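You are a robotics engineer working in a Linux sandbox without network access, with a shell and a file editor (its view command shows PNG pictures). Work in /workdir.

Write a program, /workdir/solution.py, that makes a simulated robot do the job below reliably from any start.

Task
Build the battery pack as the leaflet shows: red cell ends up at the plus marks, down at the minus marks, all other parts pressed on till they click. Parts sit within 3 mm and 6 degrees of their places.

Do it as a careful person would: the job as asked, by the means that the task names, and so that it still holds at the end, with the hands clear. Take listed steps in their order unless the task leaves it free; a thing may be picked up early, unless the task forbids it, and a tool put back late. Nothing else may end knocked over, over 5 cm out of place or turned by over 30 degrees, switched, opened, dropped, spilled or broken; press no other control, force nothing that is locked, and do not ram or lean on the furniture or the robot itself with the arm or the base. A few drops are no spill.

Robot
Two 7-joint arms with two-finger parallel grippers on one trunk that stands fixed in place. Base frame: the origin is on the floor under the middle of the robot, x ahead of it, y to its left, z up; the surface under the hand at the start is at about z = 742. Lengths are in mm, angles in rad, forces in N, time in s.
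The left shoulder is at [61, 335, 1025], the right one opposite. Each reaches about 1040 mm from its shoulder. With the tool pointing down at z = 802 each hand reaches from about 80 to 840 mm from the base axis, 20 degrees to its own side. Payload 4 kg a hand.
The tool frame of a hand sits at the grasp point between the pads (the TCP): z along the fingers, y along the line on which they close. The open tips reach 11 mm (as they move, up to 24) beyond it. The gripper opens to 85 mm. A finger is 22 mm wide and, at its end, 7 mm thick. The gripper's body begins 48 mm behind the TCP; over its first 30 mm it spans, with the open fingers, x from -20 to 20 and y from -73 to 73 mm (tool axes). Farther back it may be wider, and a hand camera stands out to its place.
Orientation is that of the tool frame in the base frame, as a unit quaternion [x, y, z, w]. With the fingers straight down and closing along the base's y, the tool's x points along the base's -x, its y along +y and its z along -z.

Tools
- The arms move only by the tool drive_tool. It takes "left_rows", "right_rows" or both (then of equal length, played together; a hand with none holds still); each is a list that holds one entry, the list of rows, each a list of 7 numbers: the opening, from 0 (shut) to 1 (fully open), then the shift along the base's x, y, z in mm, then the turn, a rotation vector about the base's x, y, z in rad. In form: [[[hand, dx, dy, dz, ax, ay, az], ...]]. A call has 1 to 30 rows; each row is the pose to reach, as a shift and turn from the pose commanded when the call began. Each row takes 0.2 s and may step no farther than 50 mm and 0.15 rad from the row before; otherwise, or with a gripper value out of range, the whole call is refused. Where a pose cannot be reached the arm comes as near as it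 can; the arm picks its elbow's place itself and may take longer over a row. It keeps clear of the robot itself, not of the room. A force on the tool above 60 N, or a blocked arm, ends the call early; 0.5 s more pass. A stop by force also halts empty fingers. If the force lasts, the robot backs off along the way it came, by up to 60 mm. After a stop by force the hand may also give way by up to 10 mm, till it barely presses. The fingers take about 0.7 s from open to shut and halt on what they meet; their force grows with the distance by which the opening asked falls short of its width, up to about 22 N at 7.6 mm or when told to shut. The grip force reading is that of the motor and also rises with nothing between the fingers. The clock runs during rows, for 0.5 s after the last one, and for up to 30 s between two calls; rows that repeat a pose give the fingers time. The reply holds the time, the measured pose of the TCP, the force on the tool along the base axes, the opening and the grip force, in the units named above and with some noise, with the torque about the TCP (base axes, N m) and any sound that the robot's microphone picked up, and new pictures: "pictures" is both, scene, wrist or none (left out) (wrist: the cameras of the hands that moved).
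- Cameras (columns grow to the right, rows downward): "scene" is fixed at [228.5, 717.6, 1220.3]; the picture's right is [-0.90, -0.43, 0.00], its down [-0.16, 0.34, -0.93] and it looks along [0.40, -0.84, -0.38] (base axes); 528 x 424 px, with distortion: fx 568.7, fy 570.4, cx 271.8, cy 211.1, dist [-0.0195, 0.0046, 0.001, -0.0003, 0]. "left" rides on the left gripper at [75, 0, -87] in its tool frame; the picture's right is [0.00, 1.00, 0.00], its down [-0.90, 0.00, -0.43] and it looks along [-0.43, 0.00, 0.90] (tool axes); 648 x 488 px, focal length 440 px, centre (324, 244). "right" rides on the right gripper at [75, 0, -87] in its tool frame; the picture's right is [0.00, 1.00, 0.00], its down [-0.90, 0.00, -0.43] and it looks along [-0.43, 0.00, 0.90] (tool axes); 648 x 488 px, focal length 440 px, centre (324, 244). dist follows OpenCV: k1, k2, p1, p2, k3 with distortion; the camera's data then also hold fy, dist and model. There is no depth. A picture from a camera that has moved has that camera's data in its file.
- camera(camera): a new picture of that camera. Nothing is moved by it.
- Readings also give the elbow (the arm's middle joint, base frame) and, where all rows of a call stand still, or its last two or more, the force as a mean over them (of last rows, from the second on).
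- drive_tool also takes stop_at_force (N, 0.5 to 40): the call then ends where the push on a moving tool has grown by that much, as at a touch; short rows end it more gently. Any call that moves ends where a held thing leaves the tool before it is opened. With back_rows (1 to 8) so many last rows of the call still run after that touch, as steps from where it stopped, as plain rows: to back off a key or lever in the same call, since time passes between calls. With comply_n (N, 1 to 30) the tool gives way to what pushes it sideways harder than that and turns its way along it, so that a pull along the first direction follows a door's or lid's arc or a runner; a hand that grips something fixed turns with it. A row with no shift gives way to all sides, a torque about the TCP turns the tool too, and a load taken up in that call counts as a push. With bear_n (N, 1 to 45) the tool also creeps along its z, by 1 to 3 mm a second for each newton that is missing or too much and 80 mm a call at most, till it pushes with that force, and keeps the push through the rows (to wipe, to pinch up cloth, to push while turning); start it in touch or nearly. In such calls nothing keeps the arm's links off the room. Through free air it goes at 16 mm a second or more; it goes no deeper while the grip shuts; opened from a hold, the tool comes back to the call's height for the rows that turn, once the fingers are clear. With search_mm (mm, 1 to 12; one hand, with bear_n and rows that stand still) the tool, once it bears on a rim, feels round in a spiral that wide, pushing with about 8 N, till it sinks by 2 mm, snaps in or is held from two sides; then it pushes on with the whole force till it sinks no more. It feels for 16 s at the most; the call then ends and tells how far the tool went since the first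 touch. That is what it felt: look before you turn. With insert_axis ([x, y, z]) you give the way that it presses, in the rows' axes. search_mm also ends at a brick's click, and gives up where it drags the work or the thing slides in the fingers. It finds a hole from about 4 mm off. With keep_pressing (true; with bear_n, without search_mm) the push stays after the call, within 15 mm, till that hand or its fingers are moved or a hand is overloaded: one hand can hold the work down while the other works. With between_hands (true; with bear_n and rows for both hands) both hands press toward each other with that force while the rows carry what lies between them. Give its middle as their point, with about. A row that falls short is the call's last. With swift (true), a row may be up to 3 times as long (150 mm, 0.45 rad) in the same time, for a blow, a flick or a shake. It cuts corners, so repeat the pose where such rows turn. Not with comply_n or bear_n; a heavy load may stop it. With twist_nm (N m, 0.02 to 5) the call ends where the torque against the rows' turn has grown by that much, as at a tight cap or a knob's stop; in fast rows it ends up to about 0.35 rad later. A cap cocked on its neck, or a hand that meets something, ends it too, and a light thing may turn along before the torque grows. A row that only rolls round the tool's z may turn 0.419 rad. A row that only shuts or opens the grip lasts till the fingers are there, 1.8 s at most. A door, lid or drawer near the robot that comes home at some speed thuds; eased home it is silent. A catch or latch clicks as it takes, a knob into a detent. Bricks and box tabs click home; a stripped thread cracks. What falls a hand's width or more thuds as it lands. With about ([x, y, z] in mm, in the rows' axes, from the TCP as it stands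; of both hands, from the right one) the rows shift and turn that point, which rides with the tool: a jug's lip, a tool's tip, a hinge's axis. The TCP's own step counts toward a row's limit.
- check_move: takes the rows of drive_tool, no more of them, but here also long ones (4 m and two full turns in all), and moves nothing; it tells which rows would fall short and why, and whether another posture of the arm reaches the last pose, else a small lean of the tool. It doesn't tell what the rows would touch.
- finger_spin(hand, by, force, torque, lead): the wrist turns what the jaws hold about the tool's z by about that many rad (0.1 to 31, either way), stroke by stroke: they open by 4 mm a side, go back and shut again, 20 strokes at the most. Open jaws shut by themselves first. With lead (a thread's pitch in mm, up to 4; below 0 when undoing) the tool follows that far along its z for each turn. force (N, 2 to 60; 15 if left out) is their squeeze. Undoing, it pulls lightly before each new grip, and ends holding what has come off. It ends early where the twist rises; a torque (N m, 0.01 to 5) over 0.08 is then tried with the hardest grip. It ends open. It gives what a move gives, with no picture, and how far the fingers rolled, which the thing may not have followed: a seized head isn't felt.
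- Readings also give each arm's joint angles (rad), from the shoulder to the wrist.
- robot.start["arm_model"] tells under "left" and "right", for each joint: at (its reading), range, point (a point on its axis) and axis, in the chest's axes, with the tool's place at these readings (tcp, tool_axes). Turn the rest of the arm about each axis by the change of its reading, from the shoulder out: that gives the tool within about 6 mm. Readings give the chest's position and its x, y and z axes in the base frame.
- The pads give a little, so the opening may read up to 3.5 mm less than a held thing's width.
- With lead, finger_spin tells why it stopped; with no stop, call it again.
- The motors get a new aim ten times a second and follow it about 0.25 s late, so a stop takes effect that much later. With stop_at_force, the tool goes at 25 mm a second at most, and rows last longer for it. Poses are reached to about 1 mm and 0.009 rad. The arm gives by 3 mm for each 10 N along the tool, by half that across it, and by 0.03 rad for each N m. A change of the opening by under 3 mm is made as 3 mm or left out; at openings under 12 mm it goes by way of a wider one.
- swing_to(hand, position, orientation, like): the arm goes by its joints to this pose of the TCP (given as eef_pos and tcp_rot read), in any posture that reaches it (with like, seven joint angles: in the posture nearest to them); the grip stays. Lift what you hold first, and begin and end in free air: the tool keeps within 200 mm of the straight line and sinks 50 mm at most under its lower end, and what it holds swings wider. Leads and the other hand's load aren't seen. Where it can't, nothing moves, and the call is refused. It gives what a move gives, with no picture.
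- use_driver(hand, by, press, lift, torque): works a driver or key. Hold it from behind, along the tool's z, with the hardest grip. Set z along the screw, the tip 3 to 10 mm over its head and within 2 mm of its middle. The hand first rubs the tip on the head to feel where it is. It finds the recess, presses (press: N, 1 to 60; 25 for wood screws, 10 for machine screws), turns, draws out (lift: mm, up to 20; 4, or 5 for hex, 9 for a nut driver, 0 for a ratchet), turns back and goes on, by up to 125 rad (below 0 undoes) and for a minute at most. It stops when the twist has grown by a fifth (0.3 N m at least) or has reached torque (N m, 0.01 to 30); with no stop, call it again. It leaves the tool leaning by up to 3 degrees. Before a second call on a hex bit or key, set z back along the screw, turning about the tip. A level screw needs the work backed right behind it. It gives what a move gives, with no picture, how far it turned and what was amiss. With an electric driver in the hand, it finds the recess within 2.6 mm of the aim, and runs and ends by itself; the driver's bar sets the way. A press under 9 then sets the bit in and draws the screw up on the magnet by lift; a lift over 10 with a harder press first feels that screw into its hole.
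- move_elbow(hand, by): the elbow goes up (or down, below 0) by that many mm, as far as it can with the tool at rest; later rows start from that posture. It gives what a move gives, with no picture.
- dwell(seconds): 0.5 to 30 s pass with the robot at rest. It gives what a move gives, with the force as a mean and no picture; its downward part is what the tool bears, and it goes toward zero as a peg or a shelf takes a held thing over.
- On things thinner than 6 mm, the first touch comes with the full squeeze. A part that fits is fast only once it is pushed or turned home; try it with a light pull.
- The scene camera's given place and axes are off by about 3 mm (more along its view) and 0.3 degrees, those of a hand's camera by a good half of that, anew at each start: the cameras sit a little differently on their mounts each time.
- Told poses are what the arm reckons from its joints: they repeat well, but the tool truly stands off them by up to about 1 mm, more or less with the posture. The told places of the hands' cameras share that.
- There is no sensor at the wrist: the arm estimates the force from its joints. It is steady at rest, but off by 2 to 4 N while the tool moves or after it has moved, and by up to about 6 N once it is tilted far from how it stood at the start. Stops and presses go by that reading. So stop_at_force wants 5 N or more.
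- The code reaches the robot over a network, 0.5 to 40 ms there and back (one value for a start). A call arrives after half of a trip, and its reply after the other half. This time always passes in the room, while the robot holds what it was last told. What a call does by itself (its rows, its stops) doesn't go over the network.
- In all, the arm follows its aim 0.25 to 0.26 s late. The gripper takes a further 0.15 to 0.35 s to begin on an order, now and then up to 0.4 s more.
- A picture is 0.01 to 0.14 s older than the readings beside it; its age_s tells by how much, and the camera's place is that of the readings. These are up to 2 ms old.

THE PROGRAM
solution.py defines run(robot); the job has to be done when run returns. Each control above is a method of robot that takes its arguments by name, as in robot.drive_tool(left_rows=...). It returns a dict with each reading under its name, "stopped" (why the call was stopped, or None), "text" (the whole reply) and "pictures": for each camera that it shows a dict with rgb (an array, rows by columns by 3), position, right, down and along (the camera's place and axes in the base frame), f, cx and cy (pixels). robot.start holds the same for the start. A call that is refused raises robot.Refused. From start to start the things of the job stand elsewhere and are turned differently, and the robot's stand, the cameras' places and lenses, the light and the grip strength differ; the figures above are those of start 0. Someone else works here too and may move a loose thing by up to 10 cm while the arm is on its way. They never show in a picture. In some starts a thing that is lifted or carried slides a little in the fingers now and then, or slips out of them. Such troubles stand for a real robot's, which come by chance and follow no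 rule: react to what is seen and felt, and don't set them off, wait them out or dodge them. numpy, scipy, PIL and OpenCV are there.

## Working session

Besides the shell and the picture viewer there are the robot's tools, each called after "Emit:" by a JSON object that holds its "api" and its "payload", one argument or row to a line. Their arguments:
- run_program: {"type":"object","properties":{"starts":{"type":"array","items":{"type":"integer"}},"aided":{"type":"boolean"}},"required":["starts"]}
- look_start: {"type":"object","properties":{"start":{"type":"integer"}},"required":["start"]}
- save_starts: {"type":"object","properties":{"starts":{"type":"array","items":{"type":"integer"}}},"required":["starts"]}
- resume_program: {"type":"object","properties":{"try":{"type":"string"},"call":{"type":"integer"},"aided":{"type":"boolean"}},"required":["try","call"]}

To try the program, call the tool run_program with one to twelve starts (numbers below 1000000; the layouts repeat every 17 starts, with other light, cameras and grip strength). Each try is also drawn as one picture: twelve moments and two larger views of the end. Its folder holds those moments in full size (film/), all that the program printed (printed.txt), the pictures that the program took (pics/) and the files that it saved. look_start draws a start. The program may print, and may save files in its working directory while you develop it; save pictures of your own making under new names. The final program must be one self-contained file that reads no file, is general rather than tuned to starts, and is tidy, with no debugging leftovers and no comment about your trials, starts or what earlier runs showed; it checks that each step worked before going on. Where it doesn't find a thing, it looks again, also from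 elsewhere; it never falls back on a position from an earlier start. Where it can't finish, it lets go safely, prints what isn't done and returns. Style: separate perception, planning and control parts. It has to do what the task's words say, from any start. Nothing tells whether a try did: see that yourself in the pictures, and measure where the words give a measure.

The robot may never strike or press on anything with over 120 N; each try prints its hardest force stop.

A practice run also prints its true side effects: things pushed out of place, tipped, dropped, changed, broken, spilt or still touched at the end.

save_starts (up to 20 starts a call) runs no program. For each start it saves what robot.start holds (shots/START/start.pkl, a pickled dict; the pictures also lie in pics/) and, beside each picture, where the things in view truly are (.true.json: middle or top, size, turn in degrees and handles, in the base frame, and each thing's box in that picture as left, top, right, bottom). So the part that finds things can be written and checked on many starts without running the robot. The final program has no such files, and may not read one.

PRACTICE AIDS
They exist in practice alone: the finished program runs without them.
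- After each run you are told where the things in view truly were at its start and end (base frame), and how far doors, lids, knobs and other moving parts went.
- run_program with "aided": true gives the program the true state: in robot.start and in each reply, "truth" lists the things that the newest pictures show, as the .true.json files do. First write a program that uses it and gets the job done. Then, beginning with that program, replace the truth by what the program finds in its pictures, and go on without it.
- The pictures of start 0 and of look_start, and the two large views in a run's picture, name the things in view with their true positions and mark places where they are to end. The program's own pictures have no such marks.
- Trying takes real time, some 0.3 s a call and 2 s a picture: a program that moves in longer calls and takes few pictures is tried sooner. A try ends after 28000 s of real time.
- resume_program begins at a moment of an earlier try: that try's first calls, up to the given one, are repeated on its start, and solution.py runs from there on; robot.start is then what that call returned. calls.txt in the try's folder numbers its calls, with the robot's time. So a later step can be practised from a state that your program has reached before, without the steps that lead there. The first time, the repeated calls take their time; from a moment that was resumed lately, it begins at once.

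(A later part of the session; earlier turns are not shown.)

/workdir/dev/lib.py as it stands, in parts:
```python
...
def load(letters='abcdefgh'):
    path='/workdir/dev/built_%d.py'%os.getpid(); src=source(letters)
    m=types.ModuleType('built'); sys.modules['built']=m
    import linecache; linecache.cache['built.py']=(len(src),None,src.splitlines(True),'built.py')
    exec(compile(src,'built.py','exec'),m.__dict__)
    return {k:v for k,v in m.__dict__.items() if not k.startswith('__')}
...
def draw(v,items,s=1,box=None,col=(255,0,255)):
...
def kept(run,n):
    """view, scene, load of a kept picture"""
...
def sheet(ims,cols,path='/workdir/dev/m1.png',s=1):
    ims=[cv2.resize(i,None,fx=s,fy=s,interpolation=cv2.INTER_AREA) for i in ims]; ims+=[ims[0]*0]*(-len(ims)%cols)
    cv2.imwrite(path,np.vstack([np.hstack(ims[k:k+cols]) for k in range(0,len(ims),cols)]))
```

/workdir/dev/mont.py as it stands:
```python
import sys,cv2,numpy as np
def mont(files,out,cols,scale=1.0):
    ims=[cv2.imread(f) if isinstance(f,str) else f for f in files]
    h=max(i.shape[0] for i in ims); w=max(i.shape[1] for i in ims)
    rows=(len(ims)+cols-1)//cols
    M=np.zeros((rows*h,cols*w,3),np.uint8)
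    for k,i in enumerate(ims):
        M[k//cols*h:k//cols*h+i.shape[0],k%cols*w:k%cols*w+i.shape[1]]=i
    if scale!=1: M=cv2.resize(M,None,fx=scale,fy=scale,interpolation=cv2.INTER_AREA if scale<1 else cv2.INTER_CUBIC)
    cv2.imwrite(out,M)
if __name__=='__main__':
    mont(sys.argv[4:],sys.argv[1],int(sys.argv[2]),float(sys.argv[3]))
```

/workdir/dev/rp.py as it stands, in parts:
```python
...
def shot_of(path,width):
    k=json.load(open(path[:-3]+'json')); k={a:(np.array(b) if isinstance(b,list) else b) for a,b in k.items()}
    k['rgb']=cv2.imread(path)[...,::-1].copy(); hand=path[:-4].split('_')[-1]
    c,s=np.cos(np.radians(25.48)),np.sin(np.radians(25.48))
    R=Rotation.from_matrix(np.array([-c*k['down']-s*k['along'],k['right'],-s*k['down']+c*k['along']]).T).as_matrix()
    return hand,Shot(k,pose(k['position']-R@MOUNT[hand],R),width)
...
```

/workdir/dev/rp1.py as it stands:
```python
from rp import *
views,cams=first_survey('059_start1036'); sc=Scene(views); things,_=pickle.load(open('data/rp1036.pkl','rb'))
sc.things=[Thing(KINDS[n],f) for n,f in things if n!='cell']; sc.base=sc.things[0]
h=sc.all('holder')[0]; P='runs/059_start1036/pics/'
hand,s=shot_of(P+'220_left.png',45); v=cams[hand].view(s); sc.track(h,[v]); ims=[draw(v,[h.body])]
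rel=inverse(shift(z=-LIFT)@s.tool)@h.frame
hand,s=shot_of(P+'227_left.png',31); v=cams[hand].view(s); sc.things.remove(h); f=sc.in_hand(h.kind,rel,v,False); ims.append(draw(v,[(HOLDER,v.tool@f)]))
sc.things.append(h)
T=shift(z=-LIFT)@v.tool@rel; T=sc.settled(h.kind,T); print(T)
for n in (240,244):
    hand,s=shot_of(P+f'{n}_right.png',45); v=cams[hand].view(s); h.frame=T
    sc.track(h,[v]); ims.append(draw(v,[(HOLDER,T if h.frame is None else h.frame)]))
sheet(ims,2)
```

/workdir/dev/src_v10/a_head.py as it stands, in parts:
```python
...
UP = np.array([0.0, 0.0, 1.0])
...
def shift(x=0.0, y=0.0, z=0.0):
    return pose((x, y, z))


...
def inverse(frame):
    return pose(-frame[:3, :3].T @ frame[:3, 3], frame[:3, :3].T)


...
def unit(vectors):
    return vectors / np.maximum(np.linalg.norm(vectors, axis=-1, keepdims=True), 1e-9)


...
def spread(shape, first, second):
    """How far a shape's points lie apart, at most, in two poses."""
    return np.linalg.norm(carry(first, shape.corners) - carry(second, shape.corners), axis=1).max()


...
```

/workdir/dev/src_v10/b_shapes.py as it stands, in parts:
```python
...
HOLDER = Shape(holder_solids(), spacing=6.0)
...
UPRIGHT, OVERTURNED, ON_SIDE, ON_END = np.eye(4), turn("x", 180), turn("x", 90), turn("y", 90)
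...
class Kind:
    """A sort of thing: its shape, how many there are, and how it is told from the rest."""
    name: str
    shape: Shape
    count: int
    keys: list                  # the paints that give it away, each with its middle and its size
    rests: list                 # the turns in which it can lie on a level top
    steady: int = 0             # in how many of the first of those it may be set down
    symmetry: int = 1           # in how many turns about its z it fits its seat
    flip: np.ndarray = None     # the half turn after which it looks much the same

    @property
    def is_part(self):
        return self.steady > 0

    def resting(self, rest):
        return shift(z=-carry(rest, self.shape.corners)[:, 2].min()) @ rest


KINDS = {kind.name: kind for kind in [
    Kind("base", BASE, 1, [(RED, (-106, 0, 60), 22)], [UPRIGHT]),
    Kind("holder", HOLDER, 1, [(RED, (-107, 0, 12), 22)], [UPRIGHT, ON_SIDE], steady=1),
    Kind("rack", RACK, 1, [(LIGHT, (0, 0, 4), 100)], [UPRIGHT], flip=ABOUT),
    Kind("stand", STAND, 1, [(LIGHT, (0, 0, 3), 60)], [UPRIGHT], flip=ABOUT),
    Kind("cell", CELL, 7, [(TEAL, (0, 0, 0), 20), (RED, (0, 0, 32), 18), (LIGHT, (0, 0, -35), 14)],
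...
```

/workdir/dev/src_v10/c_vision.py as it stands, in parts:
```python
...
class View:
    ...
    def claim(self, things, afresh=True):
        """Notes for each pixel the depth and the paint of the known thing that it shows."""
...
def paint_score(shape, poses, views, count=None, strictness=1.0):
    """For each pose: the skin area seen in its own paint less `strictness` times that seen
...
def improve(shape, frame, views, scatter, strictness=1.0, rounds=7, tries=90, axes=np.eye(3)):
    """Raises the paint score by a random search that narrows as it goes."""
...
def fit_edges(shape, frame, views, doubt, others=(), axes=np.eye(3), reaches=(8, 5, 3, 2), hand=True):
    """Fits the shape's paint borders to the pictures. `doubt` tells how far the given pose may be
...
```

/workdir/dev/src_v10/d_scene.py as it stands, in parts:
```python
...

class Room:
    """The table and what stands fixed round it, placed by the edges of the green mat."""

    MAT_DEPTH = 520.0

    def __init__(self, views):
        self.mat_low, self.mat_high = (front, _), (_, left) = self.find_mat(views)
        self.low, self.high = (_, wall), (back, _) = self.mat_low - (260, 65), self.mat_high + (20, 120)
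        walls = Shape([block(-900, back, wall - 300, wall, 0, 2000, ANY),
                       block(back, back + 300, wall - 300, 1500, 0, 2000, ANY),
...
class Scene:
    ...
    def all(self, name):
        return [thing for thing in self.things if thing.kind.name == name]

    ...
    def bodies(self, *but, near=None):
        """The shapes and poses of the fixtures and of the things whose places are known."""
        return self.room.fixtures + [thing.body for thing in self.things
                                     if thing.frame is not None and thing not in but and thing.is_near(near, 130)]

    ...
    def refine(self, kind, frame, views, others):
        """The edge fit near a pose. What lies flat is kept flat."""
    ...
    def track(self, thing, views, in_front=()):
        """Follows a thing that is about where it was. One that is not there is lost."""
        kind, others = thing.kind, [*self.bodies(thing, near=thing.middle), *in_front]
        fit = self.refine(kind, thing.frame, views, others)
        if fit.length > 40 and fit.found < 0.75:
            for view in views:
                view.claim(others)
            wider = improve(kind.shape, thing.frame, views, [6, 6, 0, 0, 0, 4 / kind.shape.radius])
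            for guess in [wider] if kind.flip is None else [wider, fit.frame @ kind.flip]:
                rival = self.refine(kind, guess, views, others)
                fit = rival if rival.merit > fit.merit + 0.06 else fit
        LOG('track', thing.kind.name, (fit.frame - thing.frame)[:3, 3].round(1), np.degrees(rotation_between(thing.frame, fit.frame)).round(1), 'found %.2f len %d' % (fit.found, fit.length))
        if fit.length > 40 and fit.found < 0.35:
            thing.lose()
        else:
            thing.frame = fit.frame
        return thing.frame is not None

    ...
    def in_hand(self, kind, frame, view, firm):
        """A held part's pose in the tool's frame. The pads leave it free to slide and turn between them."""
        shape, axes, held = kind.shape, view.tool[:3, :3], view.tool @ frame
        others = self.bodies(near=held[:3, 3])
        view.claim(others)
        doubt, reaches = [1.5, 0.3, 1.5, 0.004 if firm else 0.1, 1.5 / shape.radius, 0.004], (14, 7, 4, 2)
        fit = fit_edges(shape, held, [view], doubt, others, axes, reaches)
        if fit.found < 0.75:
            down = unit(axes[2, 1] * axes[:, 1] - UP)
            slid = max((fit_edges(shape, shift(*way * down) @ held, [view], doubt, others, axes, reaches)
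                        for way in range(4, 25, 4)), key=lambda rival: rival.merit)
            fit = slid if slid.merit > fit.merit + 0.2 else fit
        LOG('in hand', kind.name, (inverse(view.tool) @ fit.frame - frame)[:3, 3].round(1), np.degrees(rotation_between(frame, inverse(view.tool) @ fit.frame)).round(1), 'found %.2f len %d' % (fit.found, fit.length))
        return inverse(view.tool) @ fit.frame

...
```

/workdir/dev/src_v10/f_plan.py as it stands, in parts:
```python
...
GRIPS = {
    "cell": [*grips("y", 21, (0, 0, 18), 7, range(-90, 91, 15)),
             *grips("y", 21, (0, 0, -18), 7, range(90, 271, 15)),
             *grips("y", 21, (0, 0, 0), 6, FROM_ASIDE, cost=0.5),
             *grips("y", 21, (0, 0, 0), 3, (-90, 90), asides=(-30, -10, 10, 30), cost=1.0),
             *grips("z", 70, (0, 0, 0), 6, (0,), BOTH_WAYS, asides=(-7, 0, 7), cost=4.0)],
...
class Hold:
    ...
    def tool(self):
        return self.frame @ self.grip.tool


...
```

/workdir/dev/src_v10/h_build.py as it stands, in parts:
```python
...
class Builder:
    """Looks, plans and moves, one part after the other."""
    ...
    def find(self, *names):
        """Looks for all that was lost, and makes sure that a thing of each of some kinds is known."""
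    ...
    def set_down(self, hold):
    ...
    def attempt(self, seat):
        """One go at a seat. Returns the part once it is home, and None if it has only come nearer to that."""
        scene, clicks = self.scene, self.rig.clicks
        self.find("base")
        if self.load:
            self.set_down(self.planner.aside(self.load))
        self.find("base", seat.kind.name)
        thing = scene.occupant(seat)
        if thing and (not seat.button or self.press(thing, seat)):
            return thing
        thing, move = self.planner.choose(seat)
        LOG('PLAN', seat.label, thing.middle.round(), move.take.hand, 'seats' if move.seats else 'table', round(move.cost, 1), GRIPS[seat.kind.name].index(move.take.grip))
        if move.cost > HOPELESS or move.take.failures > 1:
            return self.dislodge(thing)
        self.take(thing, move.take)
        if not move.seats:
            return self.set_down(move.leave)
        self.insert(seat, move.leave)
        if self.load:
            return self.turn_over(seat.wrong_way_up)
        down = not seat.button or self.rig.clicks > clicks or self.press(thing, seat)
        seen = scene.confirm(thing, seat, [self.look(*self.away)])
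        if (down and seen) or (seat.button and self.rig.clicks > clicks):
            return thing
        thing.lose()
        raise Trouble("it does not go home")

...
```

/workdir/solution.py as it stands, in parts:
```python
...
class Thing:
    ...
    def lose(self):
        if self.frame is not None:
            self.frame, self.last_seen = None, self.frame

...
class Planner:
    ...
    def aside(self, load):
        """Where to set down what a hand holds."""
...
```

```bash
cd /workdir && python - <<'E'
import re
def sub(path,a,b):
    s=open(path).read(); assert s.count(a)==1,(path,a); open(path,'w').write(s.replace(a,b))
sub('src/b_shapes.py','''    flip: np.ndarray = None     # the half turn after which it looks much the same

    @property
    def is_part''','''    flip: np.ndarray = None     # the half turn after which it looks much the same
    repeats: bool = False       # it looks much the same when shifted along its x by whole holes

    @property
    def is_part''')
sub('src/b_shapes.py','[UPRIGHT, ON_SIDE], steady=1),','[UPRIGHT, ON_SIDE], steady=1, repeats=True),')
sub('src/d_scene.py','''class Room:
''','''def lengthwise(kind, frame, views, others):
    """Rival poses for a part whose edges repeat: those along its length that its paints fit clearly better."""
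    if not kind.repeats:
        return []
    for view in views:
        view.claim(others)
    poses = frame @ np.array([shift(way) for way in sorted(range(-104, 105, 4), key=abs)])
    scores, seen = paint_score(kind.shape, poses, views)
    return [poses[index] for index in np.argsort(-scores)[:3] if scores[index] > scores[0] + 0.3 * (seen[0] + 200)]


class Room:
''')
sub('src/d_scene.py','''        fit = self.refine(kind, thing.frame, views, others)
        if fit.length > 40 and fit.found < 0.75:
            for view in views:
                view.claim(others)
            wider = improve(kind.shape, thing.frame, views, [6, 6, 0, 0, 0, 4 / kind.shape.radius])
            for guess in [wider] if kind.flip is None else [wider, fit.frame @ kind.flip]:
                rival = self.refine(kind, guess, views, others)
                fit = rival if rival.merit > fit.merit + 0.06 else fit
''','''        fit, guesses = self.refine(kind, thing.frame, views, others), []
        if fit.length > 40 and fit.found < 0.75:
            for view in views:
                view.claim(others)
            wider = improve(kind.shape, thing.frame, views, [6, 6, 0, 0, 0, 4 / kind.shape.radius])
            guesses = [wider] if kind.flip is None else [wider, fit.frame @ kind.flip]
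        for guess in guesses + lengthwise(kind, fit.frame, views, others):
            rival = self.refine(kind, guess, views, others)
            fit = rival if rival.merit > fit.merit + 0.06 else fit
''')
sub('src/d_scene.py','''        if fit.found < 0.75:
            down = unit(axes[2, 1] * axes[:, 1] - UP)
            slid = max((fit_edges(shape, shift(*way * down) @ held, [view], doubt, others, axes, reaches)
                        for way in range(4, 25, 4)), key=lambda rival: rival.merit)
            fit = slid if slid.merit > fit.merit + 0.2 else fit
''','''        guesses = lengthwise(kind, fit.frame, [view], others)
        if fit.found < 0.75:
            down = unit(axes[2, 1] * axes[:, 1] - UP)
            guesses += [shift(*way * down) @ held for way in range(4, 25, 4)]
        slid = max((fit_edges(shape, guess, [view], doubt, others, axes, reaches) for guess in guesses),
                   key=lambda rival: rival.merit, default=fit)
        fit = slid if slid.merit > fit.merit + 0.2 else fit
''')
E
diff -r src dev/src_v10; cat >> dev/rp1.py <<'E'
sc.things.remove(h); ims=ims[1:3]
for n in (251,253):
    hand,s=shot_of(P+f'{n}_right.png',31); v=cams[hand].view(s); f=sc.in_hand(h.kind,inverse([g for g in GRIPS['holder'] if g.tool[2,2]<-.999 and abs(g.tool[0,3])<1 and g.tool[0,0]<0][0].tool),v,True); ims.append(draw(v,[(HOLDER,v.tool@f)]))
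sheet(ims,2)
E
time python dev/rp1.py | grep -v ^found
```

```text
diff -r src/b_shapes.py dev/src_v10/b_shapes.py
140d139
<     repeats: bool = False       # it looks much the same when shifted along its x by whole holes
152c151
<     Kind("holder", HOLDER, 1, [(RED, (-107, 0, 12), 22)], [UPRIGHT, ON_SIDE], steady=1, repeats=True),
---
>     Kind("holder", HOLDER, 1, [(RED, (-107, 0, 12), 22)], [UPRIGHT, ON_SIDE], steady=1),
diff -r src/d_scene.py dev/src_v10/d_scene.py
30,40d29
< def lengthwise(kind, frame, views, others):
<     """Rival poses for a part whose edges repeat: those along its length that its paints fit clearly better."""
<     if not kind.repeats:
<         return []
<     for view in views:
<         view.claim(others)
<     poses = frame @ np.array([shift(way) for way in sorted(range(-104, 105, 4), key=abs)])
<     scores, seen = paint_score(kind.shape, poses, views)
<     return [poses[index] for index in np.argsort(-scores)[:3] if scores[index] > scores[0] + 0.3 * (seen[0] + 200)]
< 
< 
285c274
<         fit, guesses = self.refine(kind, thing.frame, views, others), []
---
>         fit = self.refine(kind, thing.frame, views, others)
290,293c279,281
<             guesses = [wider] if kind.flip is None else [wider, fit.frame @ kind.flip]
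<         for guess in guesses + lengthwise(kind, fit.frame, views, others):
<             rival = self.refine(kind, guess, views, others)
<             fit = rival if rival.merit > fit.merit + 0.06 else fit
---
>             for guess in [wider] if kind.flip is None else [wider, fit.frame @ kind.flip]:
>                 rival = self.refine(kind, guess, views, others)
>                 fit = rival if rival.merit > fit.merit + 0.06 else fit
315d302
<         guesses = lengthwise(kind, fit.frame, [view], others)
318,321c305,307
<             guesses += [shift(*way * down) @ held for way in range(4, 25, 4)]
<         slid = max((fit_edges(shape, guess, [view], doubt, others, axes, reaches) for guess in guesses),
<                    key=lambda rival: rival.merit, default=fit)
<         fit = slid if slid.merit > fit.merit + 0.2 else fit
---
>             slid = max((fit_edges(shape, shift(*way * down) @ held, [view], doubt, others, axes, reaches)
>                         for way in range(4, 25, 4)), key=lambda rival: rival.merit)
>             fit = slid if slid.merit > fit.merit + 0.2 else fit
track holder [ 0.9 -0.9  0.1] [-0.1  0.1 -0. ] found 0.76 len 1945
in hand holder [86.3  1.3 -0.4] [ 0.   0.  -0.1] found 0.74 len 2225
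[[ -0.86   0.5    0.   456.75]
 [ -0.5   -0.86   0.    15.33]
 [  0.    -0.     1.   740.1 ]
 [  0.     0.     0.     1.  ]]
track holder [-75.  -41.5  -0.2] [ 0.1 -0.2  0.1] found 0.82 len 1720
track holder [-74.7 -41.9  -0.2] [ 0.1 -0.2  0.1] found 0.81 len 1790
in hand holder [-79.6  -0.    1.6] [-0.  -0.1  0. ] found 0.67 len 1355
in hand holder [-79.5  -0.1   1.6] [-0.  -0.   0.1] found 0.72 len 1365
real	0m6.925s
user	0m11.485s
sys	0m0.348s
```

View /workdir/dev/m1.png

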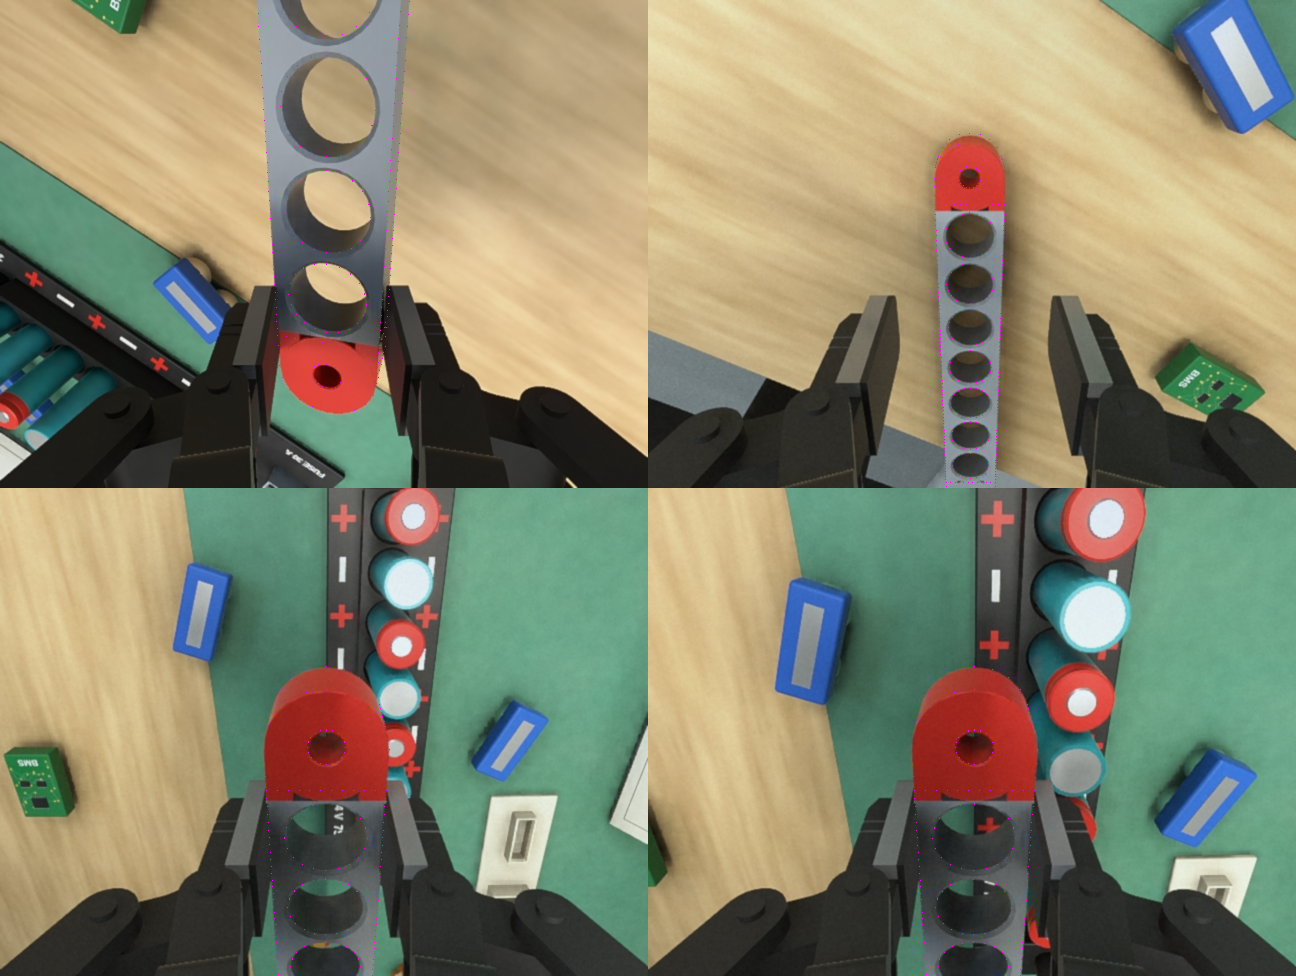

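```bash
cd /workdir && cat > dev/al3.py <<'E'
from lib import *
sys.modules['built'].LOG=lambda *a:None
r=np.random.default_rng(int(sys.argv[1])); res={k:dict(n=0,gate=0,false=0,ok=0,lost=0,missed=0) for k in ('table','held')}
for d in sys.argv[2:]:
    if not os.path.exists(d+'/log.txt'): continue
    for part in open(d+'/log.txt').read().split('VIEW ')[1:]:
        n=int(part.split()[0]); lines=part.split('\n')[1:]
        inh=lines[0].startswith('in hand holder'); tab=any(l.startswith('track holder') for l in lines)
        if not (inh or tab): continue
        try: v,sc,load=kept(os.path.basename(d),n)
        except Exception: continue
        way=r.uniform(20,100)*r.choice([-1,1]); K=KINDS['holder']
        if inh:
            R=res['held']; f=sc.in_hand(K,load[1],v,True); R['n']+=1
            if lengthwise(K,v.tool@f,[v],sc.bodies(near=v.tool[:3,3])): R['gate']+=1; print('gate held',d,n)
            if abs((inverse(load[1])@f)[0,3])>15: R['false']+=1; print('moved held',d,n,(inverse(load[1])@f)[:3,3])
            g=sc.in_hand(K,f@shift(way),v,True); R['ok' if spread(HOLDER,f,g)<3 else 'missed']+=1
        else:
            t=sc.all('holder')[0]
            if t.frame is None: continue
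            T=t.frame; R=res['table']
            if not sc.track(t,[v]): continue
            R['n']+=1; f=t.frame
            if lengthwise(K,f,[v],sc.bodies(t,near=t.middle)): R['gate']+=1; print('gate table',d,n)
            if abs((inverse(T)@f)[0,3])>15: R['false']+=1; print('moved table',d,n,(inverse(T)@f)[:3,3])
            if not lines[0].startswith('track holder') or lines[1].startswith('track'): continue
            t.frame=f@shift(way,r.uniform(-3,3)); k='lost' if not sc.track(t,[v]) else 'ok' if spread(HOLDER,f,t.frame)<3 else 'missed'; R[k]+=1
            if k=='missed': print('missed',d,n,round(way),(inverse(f)@t.frame)[0,3].round())
    sys.stdout.flush()
print(res)
E
export OMP_NUM_THREADS=1 OPENBLAS_NUM_THREADS=1; time (timeout 570 python dev/al3.py 0 runs/054_* runs/057_* runs/042_* runs/043_* > /tmp/a0 2>&1 & timeout 570 python dev/al3.py 1 runs/056_* runs/044_* runs/041_* runs/058_* >/tmp/a1 2>&1; wait); cat /tmp/a0 /tmp/a1
```

```text
missed runs/054_start611 37 -66 -52.0
missed runs/057_start704 58 25 26.0
missed runs/057_start705 46 -53 -52.0
missed runs/042_start36 36 -26 -26.0
{'table': {'n': 106, 'gate': 0, 'false': 0, 'ok': 30, 'lost': 0, 'missed': 4}, 'held': {'n': 52, 'gate': 0, 'false': 0, 'ok': 15, 'lost': 0, 'missed': 37}}
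missed runs/041_start137 29 26 26.0
missed runs/041_start167 36 45 52.0
missed runs/041_start189 29 -26 -26.0
missed runs/041_start189 32 -31 -26.0
{'table': {'n': 50, 'gate': 0, 'false': 0, 'ok': 26, 'lost': 0, 'missed': 4}, 'held': {'n': 56, 'gate': 0, 'false': 0, 'ok': 19, 'lost': 0, 'missed': 37}}
real	3m17.129s
user	5m40.998s
sys	0m26.313s
```

```bash
cd /workdir && python - <<'E'
def sub(path,a,b):
    s=open(path).read(); assert s.count(a)==1,(path,a); open(path,'w').write(s.replace(a,b))
sub('src/h_build.py','''        if self.load:
            self.set_down(self.planner.aside(self.load))
        self.find("base", seat.kind.name)
''','''        if load := self.load:
            self.set_down(self.planner.aside(load))
            load.thing.lose()       # it may have been misjudged, so it is looked for afresh
        self.find("base", seat.kind.name)
''')
E
dev/make.sh && cat >> solution.py <<'E'


_sight, _done = Builder.sight, []
def sight(self, thing, hand):
    _sight(self, thing, hand)
    if thing.kind.name == "holder" and not _done:
        way = (26, -26, 52, -52, 80, -70)[int(abs(self.rig.robot.start["left_eef_pos"][0]) * 10) % 6]
        _done.append(way)
        print("PRACTICE: holder gripped off by", way)
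        thing.frame = thing.frame @ shift(way)
Builder.sight = sight
E
python - <<'E'
import pickle,glob,os
seen={}
for f in sorted(glob.glob('/workdir/shots/*/start.pkl')):
    s=int(f.split('/')[-2]); x=pickle.load(open(f,'rb'))['left_eef_pos'][0]
    seen.setdefault(int(abs(x)*10)%6,[]).append((s,s%17))
for k in sorted(seen): print(k,seen[k][:8])
E
```

```text
2132 solution.py
0 [(10, 10), (100, 15), (108, 6), (111, 9), (119, 0), (121, 2), (122, 3), (126, 7)]
1 [(1, 1), (101, 16), (105, 3), (106, 4), (107, 5), (110, 8), (13, 13), (131, 12)]
2 [(1036, 16), (115, 13), (12, 12), (134, 15), (135, 16), (140, 4), (144, 8), (145, 9)]
3 [(103, 1), (104, 2), (11, 11), (112, 10), (114, 12), (128, 9), (136, 0), (139, 3)]
4 [(0, 0), (109, 7), (116, 14), (117, 15), (118, 16), (123, 4), (125, 6), (127, 8)]
5 [(1006, 3), (102, 0), (113, 11), (120, 1), (124, 5), (129, 10), (132, 13), (153, 0)]
```

Emit:
{"api": "run_program", "payload": {
  "starts": [111,101,115,104,127,124],
  "aided": true
}}

```text
start 111: the program ran to its end; ended at 757 s after 356 calls; force stops 0; side effects: none; picture: runs/061_start111/film.png
truly, at the start (base frame, mm): battery pack base middle [397.0, -73.0, 783.0], turned -19.0 degrees; teal battery cell middle [583.0, 61.0, 777.0], turned -97.0 degrees; teal battery cell middle [556.0, 187.0, 781.0], turned -89.0 degrees; teal battery cell middle [596.0, 187.0, 781.0], turned -89.0 degrees; teal battery cell middle [703.0, 184.0, 752.0], turned 95.0 degrees; teal battery cell middle [535.0, 235.0, 781.0], turned -89.0 degrees; teal battery cell middle [575.0, 235.0, 781.0], turned -89.0 degrees; teal battery cell middle [646.0, 234.0, 781.0], turned 146.0 degrees; upper cell holder middle [634.0, -11.0, 751.0], turned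 -93.0 degrees; blue cell link middle [750.0, -314.0, 753.0], turned 90.0 degrees; blue cell link middle [396.0, -237.0, 751.0], turned 169.0 degrees; blue cell link middle [467.0, -297.0, 753.0], turned -45.0 degrees; red terminal cap middle [580.0, -347.0, 756.0], turned 111.0 degrees; green protection module middle [833.0, -301.0, 752.0], turned -85.0 degrees; orange blade fuse middle [627.0, -192.0, 747.0], turned -40.0 degrees; fuse stand middle [673.0, -227.0, 750.0], turned 0.0 degrees
truly, at the end (base frame, mm): battery pack base middle [398.0, -73.0, 783.0], turned -19.0 degrees; teal battery cell middle [323.0, -47.0, 781.0], turned -109.0 degrees; teal battery cell middle [422.0, -81.0, 781.0], turned -109.0 degrees; teal battery cell middle [348.0, -57.0, 781.0], turned -169.0 degrees; teal battery cell middle [471.0, -98.0, 782.0], turned 127.0 degrees; teal battery cell middle [397.0, -73.0, 781.0], turned -136.0 degrees; teal battery cell middle [446.0, -90.0, 781.0], turned -138.0 degrees; teal battery cell middle [373.0, -65.0, 781.0], turned 101.0 degrees; upper cell holder middle [397.0, -73.0, 817.0], turned -19.0 degrees; blue cell link middle [458.0, -94.0, 828.0], turned 161.0 degrees; blue cell link middle [409.0, -77.0, 828.0], turned 161.0 degrees; blue cell link middle [360.0, -60.0, 828.0], turned -19.0 degrees; green protection module middle [546.0, -125.0, 764.0], turned -19.0 degrees
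PRACTICE: holder gripped off by 26
Setback with the holder: the holder would not go in.
The battery pack is built.

start 101: the program ran to its end; ended at 789 s after 361 calls; force stops 0; side effects: none; picture: runs/061_start101/film.png
truly, at the start (base frame, mm): battery pack base middle [667.0, -72.0, 783.0], turned -92.0 degrees; teal battery cell middle [592.0, 83.0, 777.0], turned 134.0 degrees; teal battery cell middle [618.0, 102.0, 752.0], turned 167.0 degrees; teal battery cell middle [693.0, 167.0, 781.0], turned -90.0 degrees; teal battery cell middle [736.0, 67.0, 777.0], turned -10.0 degrees; teal battery cell middle [633.0, 215.0, 781.0], turned -90.0 degrees; teal battery cell middle [673.0, 215.0, 781.0], turned -90.0 degrees; teal battery cell middle [757.0, 283.0, 753.0], turned -4.0 degrees; upper cell holder middle [790.0, 125.0, 751.0], turned -88.0 degrees; blue cell link middle [467.0, -307.0, 751.0], turned -161.0 degrees; blue cell link middle [563.0, -39.0, 753.0], turned -110.0 degrees; blue cell link middle [749.0, -125.0, 753.0], turned 64.0 degrees; red terminal cap middle [622.0, -294.0, 756.0], turned 169.0 degrees; green protection module middle [435.0, -150.0, 750.0], turned 179.0 degrees; orange blade fuse middle [704.0, -364.0, 747.0], turned 132.0 degrees; cell rack middle [673.0, 191.0, 752.0], turned 0.0 degrees
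truly, at the end (base frame, mm): battery pack base middle [667.0, -72.0, 783.0], turned -92.0 degrees; teal battery cell middle [669.0, 7.0, 782.0], turned 104.0 degrees; teal battery cell middle [666.0, -97.0, 782.0], turned 122.0 degrees; teal battery cell middle [668.0, -19.0, 782.0], turned -82.0 degrees; teal battery cell middle [668.0, -45.0, 782.0], turned -22.0 degrees; teal battery cell middle [667.0, -70.0, 782.0], turned -149.0 degrees; teal battery cell middle [665.0, -123.0, 782.0], turned 172.0 degrees; teal battery cell middle [664.0, -148.0, 782.0], turned -126.0 degrees; upper cell holder middle [667.0, -71.0, 818.0], turned -92.0 degrees; blue cell link middle [667.0, -84.0, 829.0], turned -92.0 degrees; blue cell link middle [668.0, -32.0, 829.0], turned -92.0 degrees; blue cell link middle [665.0, -136.0, 829.0], turned 88.0 degrees; red terminal cap middle [669.0, 7.0, 832.0], turned 138.0 degrees; green protection module middle [662.0, -229.0, 763.0], turned -92.0 degrees; orange blade fuse middle [672.0, 79.0, 766.0], turned 88.0 degrees
PRACTICE: holder gripped off by -26
Setback with the holder: the holder is not where it was.
The battery pack is built.

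start 115: the program ran to its end; ended at 739 s after 350 calls; force stops 0; side effects: none; picture: runs/061_start115/film.png
truly, at the start (base frame, mm): battery pack base middle [492.0, -171.0, 783.0], turned -130.0 degrees; teal battery cell middle [611.0, 70.0, 777.0], turned 97.0 degrees; teal battery cell middle [677.0, -23.0, 777.0], turned -7.0 degrees; teal battery cell middle [693.0, 167.0, 781.0], turned -90.0 degrees; teal battery cell middle [805.0, 151.0, 777.0], turned 118.0 degrees; teal battery cell middle [633.0, 215.0, 781.0], turned -90.0 degrees; teal battery cell middle [673.0, 215.0, 781.0], turned -90.0 degrees; teal battery cell middle [815.0, 227.0, 777.0], turned 53.0 degrees; upper cell holder middle [803.0, -2.0, 751.0], turned 82.0 degrees; blue cell link middle [445.0, -360.0, 751.0], turned -175.0 degrees; blue cell link middle [928.0, -328.0, 753.0], turned 68.0 degrees; blue cell link middle [722.0, -62.0, 753.0], turned -74.0 degrees; red terminal cap middle [771.0, -391.0, 756.0], turned 167.0 degrees; green protection module middle [695.0, -408.0, 752.0], turned 24.0 degrees; orange blade fuse middle [750.0, -322.0, 747.0], turned 35.0 degrees; bus tap base middle [648.0, 599.0, 782.0], turned -90.0 degrees
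truly, at the end (base frame, mm): battery pack base middle [492.0, -171.0, 783.0], turned -131.0 degrees; teal battery cell middle [544.0, -111.0, 782.0], turned 104.0 degrees; teal battery cell middle [510.0, -150.0, 781.0], turned -8.0 degrees; teal battery cell middle [527.0, -130.0, 781.0], turned -120.0 degrees; teal battery cell middle [442.0, -229.0, 781.0], turned 9.0 degrees; teal battery cell middle [460.0, -209.0, 781.0], turned -124.0 degrees; teal battery cell middle [493.0, -170.0, 781.0], turned -83.0 degrees; teal battery cell middle [476.0, -190.0, 781.0], turned -60.0 degrees; upper cell holder middle [493.0, -170.0, 817.0], turned -131.0 degrees; blue cell link middle [518.0, -141.0, 828.0], turned 50.0 degrees; blue cell link middle [450.0, -220.0, 827.0], turned 50.0 degrees; blue cell link middle [484.0, -180.0, 828.0], turned -131.0 degrees; red terminal cap middle [544.0, -111.0, 831.0], turned 102.0 degrees; green protection module middle [390.0, -290.0, 761.0], turned -131.0 degrees; orange blade fuse middle [591.0, -56.0, 766.0], turned 50.0 degrees
PRACTICE: holder gripped off by 52
Setback with the holder: the holder is not where it was.
The battery pack is built.

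start 104: the program ran to its end; ended at 702 s after 351 calls; force stops 0; side effects: none; picture: runs/061_start104/film.png
truly, at the start (base frame, mm): battery pack base middle [672.0, -180.0, 783.0], turned -90.0 degrees; teal battery cell middle [587.0, -87.0, 777.0], turned 118.0 degrees; teal battery cell middle [648.0, 78.0, 781.0], turned -88.0 degrees; teal battery cell middle [687.0, 79.0, 781.0], turned -88.0 degrees; teal battery cell middle [757.0, 35.0, 777.0], turned -149.0 degrees; teal battery cell middle [626.0, 125.0, 781.0], turned -88.0 degrees; teal battery cell middle [666.0, 126.0, 781.0], turned -88.0 degrees; teal battery cell middle [802.0, 103.0, 777.0], turned -14.0 degrees; upper cell holder middle [773.0, -130.0, 751.0], turned -81.0 degrees; blue cell link middle [449.0, -233.0, 751.0], turned 109.0 degrees; blue cell link middle [509.0, -109.0, 751.0], turned -17.0 degrees; blue cell link middle [590.0, -354.0, 753.0], turned 135.0 degrees; red terminal cap middle [595.0, -138.0, 756.0], turned -54.0 degrees; green protection module middle [698.0, -442.0, 752.0], turned 123.0 degrees; orange blade fuse middle [617.0, -443.0, 747.0], turned -55.0 degrees; cell rack middle [667.0, 102.0, 752.0], turned 2.0 degrees
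truly, at the end (base frame, mm): battery pack base middle [673.0, -180.0, 783.0], turned -90.0 degrees; teal battery cell middle [673.0, -101.0, 782.0], turned 53.0 degrees; teal battery cell middle [673.0, -153.0, 782.0], turned -154.0 degrees; teal battery cell middle [673.0, -127.0, 782.0], turned -42.0 degrees; teal battery cell middle [673.0, -205.0, 782.0], turned -100.0 degrees; teal battery cell middle [673.0, -179.0, 782.0], turned 178.0 degrees; teal battery cell middle [673.0, -231.0, 782.0], turned -39.0 degrees; teal battery cell middle [673.0, -257.0, 782.0], turned -119.0 degrees; upper cell holder middle [673.0, -179.0, 818.0], turned -90.0 degrees; blue cell link middle [673.0, -140.0, 829.0], turned 90.0 degrees; blue cell link middle [673.0, -192.0, 829.0], turned -90.0 degrees; blue cell link middle [673.0, -244.0, 829.0], turned 90.0 degrees; red terminal cap middle [673.0, -101.0, 832.0], turned -100.0 degrees; green protection module middle [673.0, -337.0, 763.0], turned -90.0 degrees; orange blade fuse middle [673.0, -29.0, 766.0], turned 90.0 degrees
PRACTICE: holder gripped off by -52
Setback with the holder: the holder would not go in.
The battery pack is built.

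start 127: the program ran to its end; ended at 847 s after 387 calls; force stops 0; side effects: none; picture: runs/061_start127/film.png
truly, at the start (base frame, mm): battery pack base middle [568.0, -172.0, 783.0], turned -90.0 degrees; teal battery cell middle [496.0, 7.0, 777.0], turned -129.0 degrees; teal battery cell middle [561.0, 64.0, 781.0], turned -92.0 degrees; teal battery cell middle [601.0, 63.0, 781.0], turned -92.0 degrees; teal battery cell middle [700.0, 47.0, 766.0], turned -125.0 degrees; teal battery cell middle [543.0, 113.0, 781.0], turned -92.0 degrees; teal battery cell middle [583.0, 111.0, 781.0], turned -92.0 degrees; teal battery cell middle [713.0, 105.0, 752.0], turned 85.0 degrees; upper cell holder middle [371.0, -83.0, 750.0], turned -4.0 degrees; blue cell link middle [682.0, -496.0, 753.0], turned 24.0 degrees; blue cell link middle [404.0, -212.0, 751.0], turned -168.0 degrees; blue cell link middle [521.0, -438.0, 753.0], turned 57.0 degrees; red terminal cap middle [411.0, -384.0, 754.0], turned -4.0 degrees; green protection module middle [637.0, -428.0, 752.0], turned 47.0 degrees; orange blade fuse middle [496.0, -359.0, 747.0], turned -50.0 degrees; cell rack middle [582.0, 87.0, 752.0], turned -2.0 degrees
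truly, at the end (base frame, mm): battery pack base middle [568.0, -172.0, 783.0], turned -90.0 degrees; teal battery cell middle [569.0, -92.0, 782.0], turned -73.0 degrees; teal battery cell middle [568.0, -144.0, 782.0], turned -111.0 degrees; teal battery cell middle [569.0, -171.0, 782.0], turned -101.0 degrees; teal battery cell middle [568.0, -248.0, 782.0], turned 123.0 degrees; teal battery cell middle [568.0, -119.0, 782.0], turned -150.0 degrees; teal battery cell middle [568.0, -223.0, 782.0], turned -116.0 degrees; teal battery cell middle [568.0, -196.0, 782.0], turned -57.0 degrees; upper cell holder middle [568.0, -171.0, 818.0], turned -90.0 degrees; blue cell link middle [568.0, -184.0, 829.0], turned 90.0 degrees; blue cell link middle [568.0, -236.0, 829.0], turned 90.0 degrees; blue cell link middle [569.0, -132.0, 829.0], turned 90.0 degrees; red terminal cap middle [569.0, -93.0, 832.0], turned 10.0 degrees; green protection module middle [569.0, -329.0, 763.0], turned -90.0 degrees; orange blade fuse middle [568.0, -20.0, 766.0], turned 89.0 degrees
PRACTICE: holder gripped off by 80
Setback with the holder: the holder would not go in.
Setback with the link on cells 6 and 7: the fingers missed the link.
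The battery pack is built.

start 124: the program ran to its end; ended at 663 s after 325 calls; force stops 0; side effects: none; picture: runs/061_start124/film.png
truly, at the start (base frame, mm): battery pack base middle [352.0, 29.0, 781.0], turned -85.0 degrees; teal battery cell middle [512.0, 22.0, 777.0], turned -100.0 degrees; teal battery cell middle [553.0, 167.0, 781.0], turned -90.0 degrees; teal battery cell middle [593.0, 167.0, 781.0], turned -90.0 degrees; teal battery cell middle [558.0, 87.0, 777.0], turned -45.0 degrees; teal battery cell middle [533.0, 215.0, 781.0], turned -90.0 degrees; teal battery cell middle [573.0, 215.0, 781.0], turned -90.0 degrees; teal battery cell middle [736.0, 172.0, 777.0], turned -6.0 degrees; upper cell holder middle [659.0, 8.0, 751.0], turned -93.0 degrees; blue cell link middle [420.0, -202.0, 751.0], turned -131.0 degrees; blue cell link middle [544.0, -146.0, 753.0], turned -23.0 degrees; blue cell link middle [549.0, -90.0, 753.0], turned 4.0 degrees; red terminal cap middle [511.0, -348.0, 756.0], turned -70.0 degrees; green protection module middle [444.0, -280.0, 751.0], turned 56.0 degrees; orange blade fuse middle [572.0, -247.0, 748.0], turned 17.0 degrees; fuse stand middle [604.0, -299.0, 750.0], turned 25.0 degrees
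truly, at the end (base frame, mm): battery pack base middle [352.0, 30.0, 781.0], turned -85.0 degrees; teal battery cell middle [350.0, 57.0, 780.0], turned -77.0 degrees; teal battery cell middle [347.0, 82.0, 780.0], turned -132.0 degrees; teal battery cell middle [344.0, 109.0, 780.0], turned 7.0 degrees; upper cell holder middle [352.0, 30.0, 816.0], turned -85.0 degrees; blue cell link middle [358.0, -34.0, 827.0], turned -84.0 degrees; blue cell link middle [353.0, 18.0, 827.0], turned -85.0 degrees; blue cell link middle [348.0, 69.0, 827.0], turned -85.0 degrees; red terminal cap middle [344.0, 108.0, 830.0], turned -69.0 degrees; green protection module middle [367.0, -127.0, 761.0], turned -85.0 degrees; orange blade fuse middle [338.0, 180.0, 764.0], turned -86.0 degrees
PRACTICE: holder gripped off by -70
Setback with the holder: the holder has slid too far in the fingers.
The battery pack is built.
```

```bash
cd /workdir && for s in 127 104; do echo == $s; grep -v "^    " runs/061_start$s/log.txt | awk '/PLAN the holder/{p=1} /PLAN the link/{p=0} p' | cut -c1-130 | grep -v "^lag\|track base\|track cell\|track link" | head -48; done; grep -v "^    " runs/061_start127/log.txt | grep -B8 -A14 "missed the link" | cut -c1-140; grep "confirm\|pushed\|pressed" runs/061_start111/log.txt | tail -12 | cut -c1-140
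```

```text
== 127
PLAN the holder [371. -83. 749.] right seats 4.2 6
VIEW 33
track holder [ 0.  -0.7  0. ] [-0.   0.1 -0.1] found 0.95 len 1935
grip 30.8 servo [ 0.3 -0.5 -0. ] [-0.6  0.1  0. ]
VIEW 34
in hand holder [ 2.6 -0.5 -0.2] [-0.   0.5 -0. ] found 0.60 len 2255
VIEW 35
in hand holder [ 2.3 -0.4 -0.4] [-0.   0.5  0.1] found 0.64 len 2235
ended [1.1 0.9 6.5] [-0.9 -0.6  0.5] clicks 0
VIEW 36
in hand holder [ 2.4 -0.4 -0.5] [-0.   0.5  0. ] found 0.65 len 2235
ended [-0.1  0.5  7.3] [-2.3  1.   0.2] clicks 0
VIEW 37
in hand holder [ 2.4 -0.4 -0.6] [-0.   0.8  0. ] found 0.65 len 2255
ended [0.9 0.6 7.1] [ 0.2 -0.3  1.6] clicks 0
VIEW 38
in hand holder [ 2.6 -0.5 -0.4] [-0.   1.2 -0.1] found 0.66 len 2265
ended [1.2 0.8 7. ] [-0.8  0.5  0.9] clicks 0
VIEW 39
in hand holder [ 2.6 -0.5 -0.8] [-0.   1.4 -0.1] found 0.67 len 2265
ended [1.4 0.3 7.5] [ 0.  -0.8  0.5] clicks 0
TROUBLE the holder would not go in
VIEW 40
in hand holder [-0.4  0.1  0.2] [0.  0.4 0.1] found 0.64 len 2255
set down [-0.3  0.5 -1.6] [-0.2  0.1 -1.6]
VIEW 41
VIEW 42
track rack [-1.3 -1.5  0.5] [ 0.1 -0.5 -0. ] found 0.66 len 1675
found holder [349. 153. 749.] up [0. 0. 1.]
PLAN the holder [349. 153. 749.] right seats 6.1 7
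VIEW 43
track holder [ 1.1  0.5 -0. ] [-0.  0. -0.] found 0.94 len 1975
grip 30.8 servo [-0.5 -0.3  0.4] [ 0.6 -1.   1. ]
VIEW 44
in hand holder [-0.4 -0.3  1. ] [-0.   0.3 -0.2] found 0.77 len 2185
VIEW 45
in hand holder [-0.1 -0.5  0.9] [-0.   0.4 -0.1] found 0.88 len 2200
ended [ 0.3 -0.4  0.8] [-0.5 -0.7  0.1] clicks 0
no stop [-2.8 -3.9 26.1] [ 3.3  0.2 16.6]
pushed [ 0.3 -0.8 -1.5] [ 1.7 -1.9 -0.2] clicks 1
VIEW 46
confirm holder [ 0.5  0.2 -0.2] [-0.6  0.  -0.1] found 0.88 len 1950
polarity 1982 630
== 104
PLAN the holder [ 772. -132.  751.] left seats 21.2 1
VIEW 29
track holder [0.2 1.6 0.3] [-0.   0.2  0.1] found 0.99 len 1680
grip 31.2 servo [0.  0.  0.3] [-4.  -2.7  0.7]
VIEW 30
in hand holder [-0.5  0.3 -1.2] [ 0.2 -0.4 -0.1] found 0.72 len 2290
VIEW 31
in hand holder [-0.4  0.3 -0.3] [ 0.2  0.  -0.1] found 0.76 len 2290
ended [ 0.6 -1.1  5.6] [-4.5 -2.6  1.3] clicks 0
no stop [-4.3 -4.3 23.5] [ 3.4 -3.8 23. ]
pushed [1.1 0.3 5.6] [-3.1 -3.8  3.3] clicks 0
VIEW 32
in hand holder [-1.7  0.4  1.1] [ 0.1 -1.2 -0. ] found 0.62 len 2285
ended [ 1.6 -1.4  6. ] [-3.1 -2.2  2.9] clicks 0
no stop [-5.4 -1.6 24.9] [ 3.6 -3.5 23.2]
pushed [ 0.8 -0.9  5.8] [-2.7 -3.4  4.1] clicks 0
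VIEW 33
in hand holder [ 1.1 -0.1 -1.7] [-0.1 -0.7  0.1] found 0.74 len 2330
ended [ 0.7 -0.6  7.5] [-3.8 -2.3  1.4] clicks 0
VIEW 34
in hand holder [ 0.8 -0.2 -1.7] [-0.1 -1.   0.1] found 0.72 len 2305
ended [ 0.8 -0.3  7.4] [-3.9 -2.3  3. ] clicks 0
VIEW 35
in hand holder [ 0.5 -0.  -1.7] [-0.1 -1.1  0.1] found 0.72 len 2305
ended [ 1.2 -0.4  7.2] [-3.1 -3.7  1.6] clicks 0
TROUBLE the holder would not go in
VIEW 36
in hand holder [ 1.2 -0.3 -2.1] [-0.  -1.4 -0. ] found 0.78 len 2305
set down [ 0.1 -0.7 -0.7] [-3.9 -1.4  1.6]
VIEW 37
VIEW 38
found holder [ 386. -125.  749.] up [0. 0. 1.]
PLAN the holder [ 386. -125.  749.] right seats 4.4 6
VIEW 39
track holder [ 0.1  0.8 -0. ] [ 0.2 -0.  -0. ] found 0.97 len 1945
grip 31.2 servo [-0.2  0.1  0.1] [ 0.3 -1.9  0.2]
VIEW 40
in hand holder [ 0.2 -0.1  0.8] [-0.   0.1 -0.1] found 0.76 len 2320
VIEW 41
in hand holder [ 0.1 -0.   0.6] [-0.   0.1 -0. ] found 0.79 len 2270
ended [0.1 1.3 1.3] [ 0.  -1.6  1.2] clicks 0
no stop [-2.2 -2.2 24.5] [ 3.5  1.6 17.8]
pushed [-0.3  1.3 -0.1] [ 1.2 -1.2  2.4] clicks 1
VIEW 42
confirm holder [-1.   0.2 -0.5] [0.3 0.  0. ] found 0.90 len 1960
polarity 1463 987
VIEW 54
track base [-0.2 -0.1 -0.1] [-0.2  0.1  0. ] found 0.92 len 3250
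confirm link [0.1 0.2 0.2] [-1.2 -0.5 -0.2] found 0.97 len 445
polarity 846 -48
PLAN the link on cells 6 and 7 [ 403. -212.  751.] right seats 0.3 11
VIEW 55
track link [-0.5  0.7 -0. ] [-0. -0. -0.] found 0.94 len 502
grip 0.0 servo [ 0.  -0.5 -0. ] [-1.1 -2.1 -1.4]
TROUBLE the fingers missed the link
VIEW 56
VIEW 57
track base [-0.6  0.3 -0.6] [0.1 0.1 0.2] found 0.81 len 2675
found link [ 374. -120.  751.] up [-0.  0.  1.]
PLAN the link on cells 6 and 7 [ 374. -120.  751.] right seats 0.3 11
VIEW 58
track link [-0.1 -0.8 -0. ] [ 0.  -0.   0.1] found 0.95 len 502
grip 23.1 servo [-0.2 -0.6  0.4] [0.9 0.  0.1]
VIEW 59
in hand link [ 0.5 -0.7 -0.8] [-0.1  1.5  0. ] found 0.92 len 607
track base [ 0.7 -0.3  0.7] [-0.1 -0.1 -0.2] found 0.90 len 2130
VIEW 60
in hand link [ 0.5 -0.6 -0.9] [-0.1  1.4  0.1] found 0.90 len 633
track base [ 0.1 -0.1  0.5] [0. 0. 0.] found 0.85 len 1875
confirm holder [-0.3 -0.  -0. ] [-0.2 -0.7 -0.1] found 0.90 len 1965
pushed [-0.1 -1.1  1.1] [-1.3 -2.2  1.2] clicks 2
confirm link [ 0.5 -0.1 -0. ] [-0.6  0.8 -0. ] found 0.83 len 497
pushed [-0.6  0.1  0.4] [-2.8 -0.5  0.3] clicks 3
confirm link [-0.   0.3 -0.1] [0.9 0.6 0.2] found 0.99 len 442
pushed [-0.2  0.2  0.4] [-1.1 -0.8  2.9] clicks 4
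confirm link [ 0.3 -0.   0.1] [-0.   0.3 -0. ] found 0.99 len 443
confirm cap [-1.6  0.7 -0. ] [ 2.2 -0.   0.5] found 0.71 len 312
pushed [ 0.  -0.  -1.7] [0.6 0.1 4.2] clicks 6
confirm module [-1.1 -1.2 -0.1] [-2.3  0.4 -0.2] found 0.46 len 578
pushed [-0.1 -0.5 -1.3] [-4.  -1.5 -1.1] clicks 7
confirm fuse [ 0.3  0.3 -0.4] [-1.5  0.  -0.2] found 0.99 len 298
```

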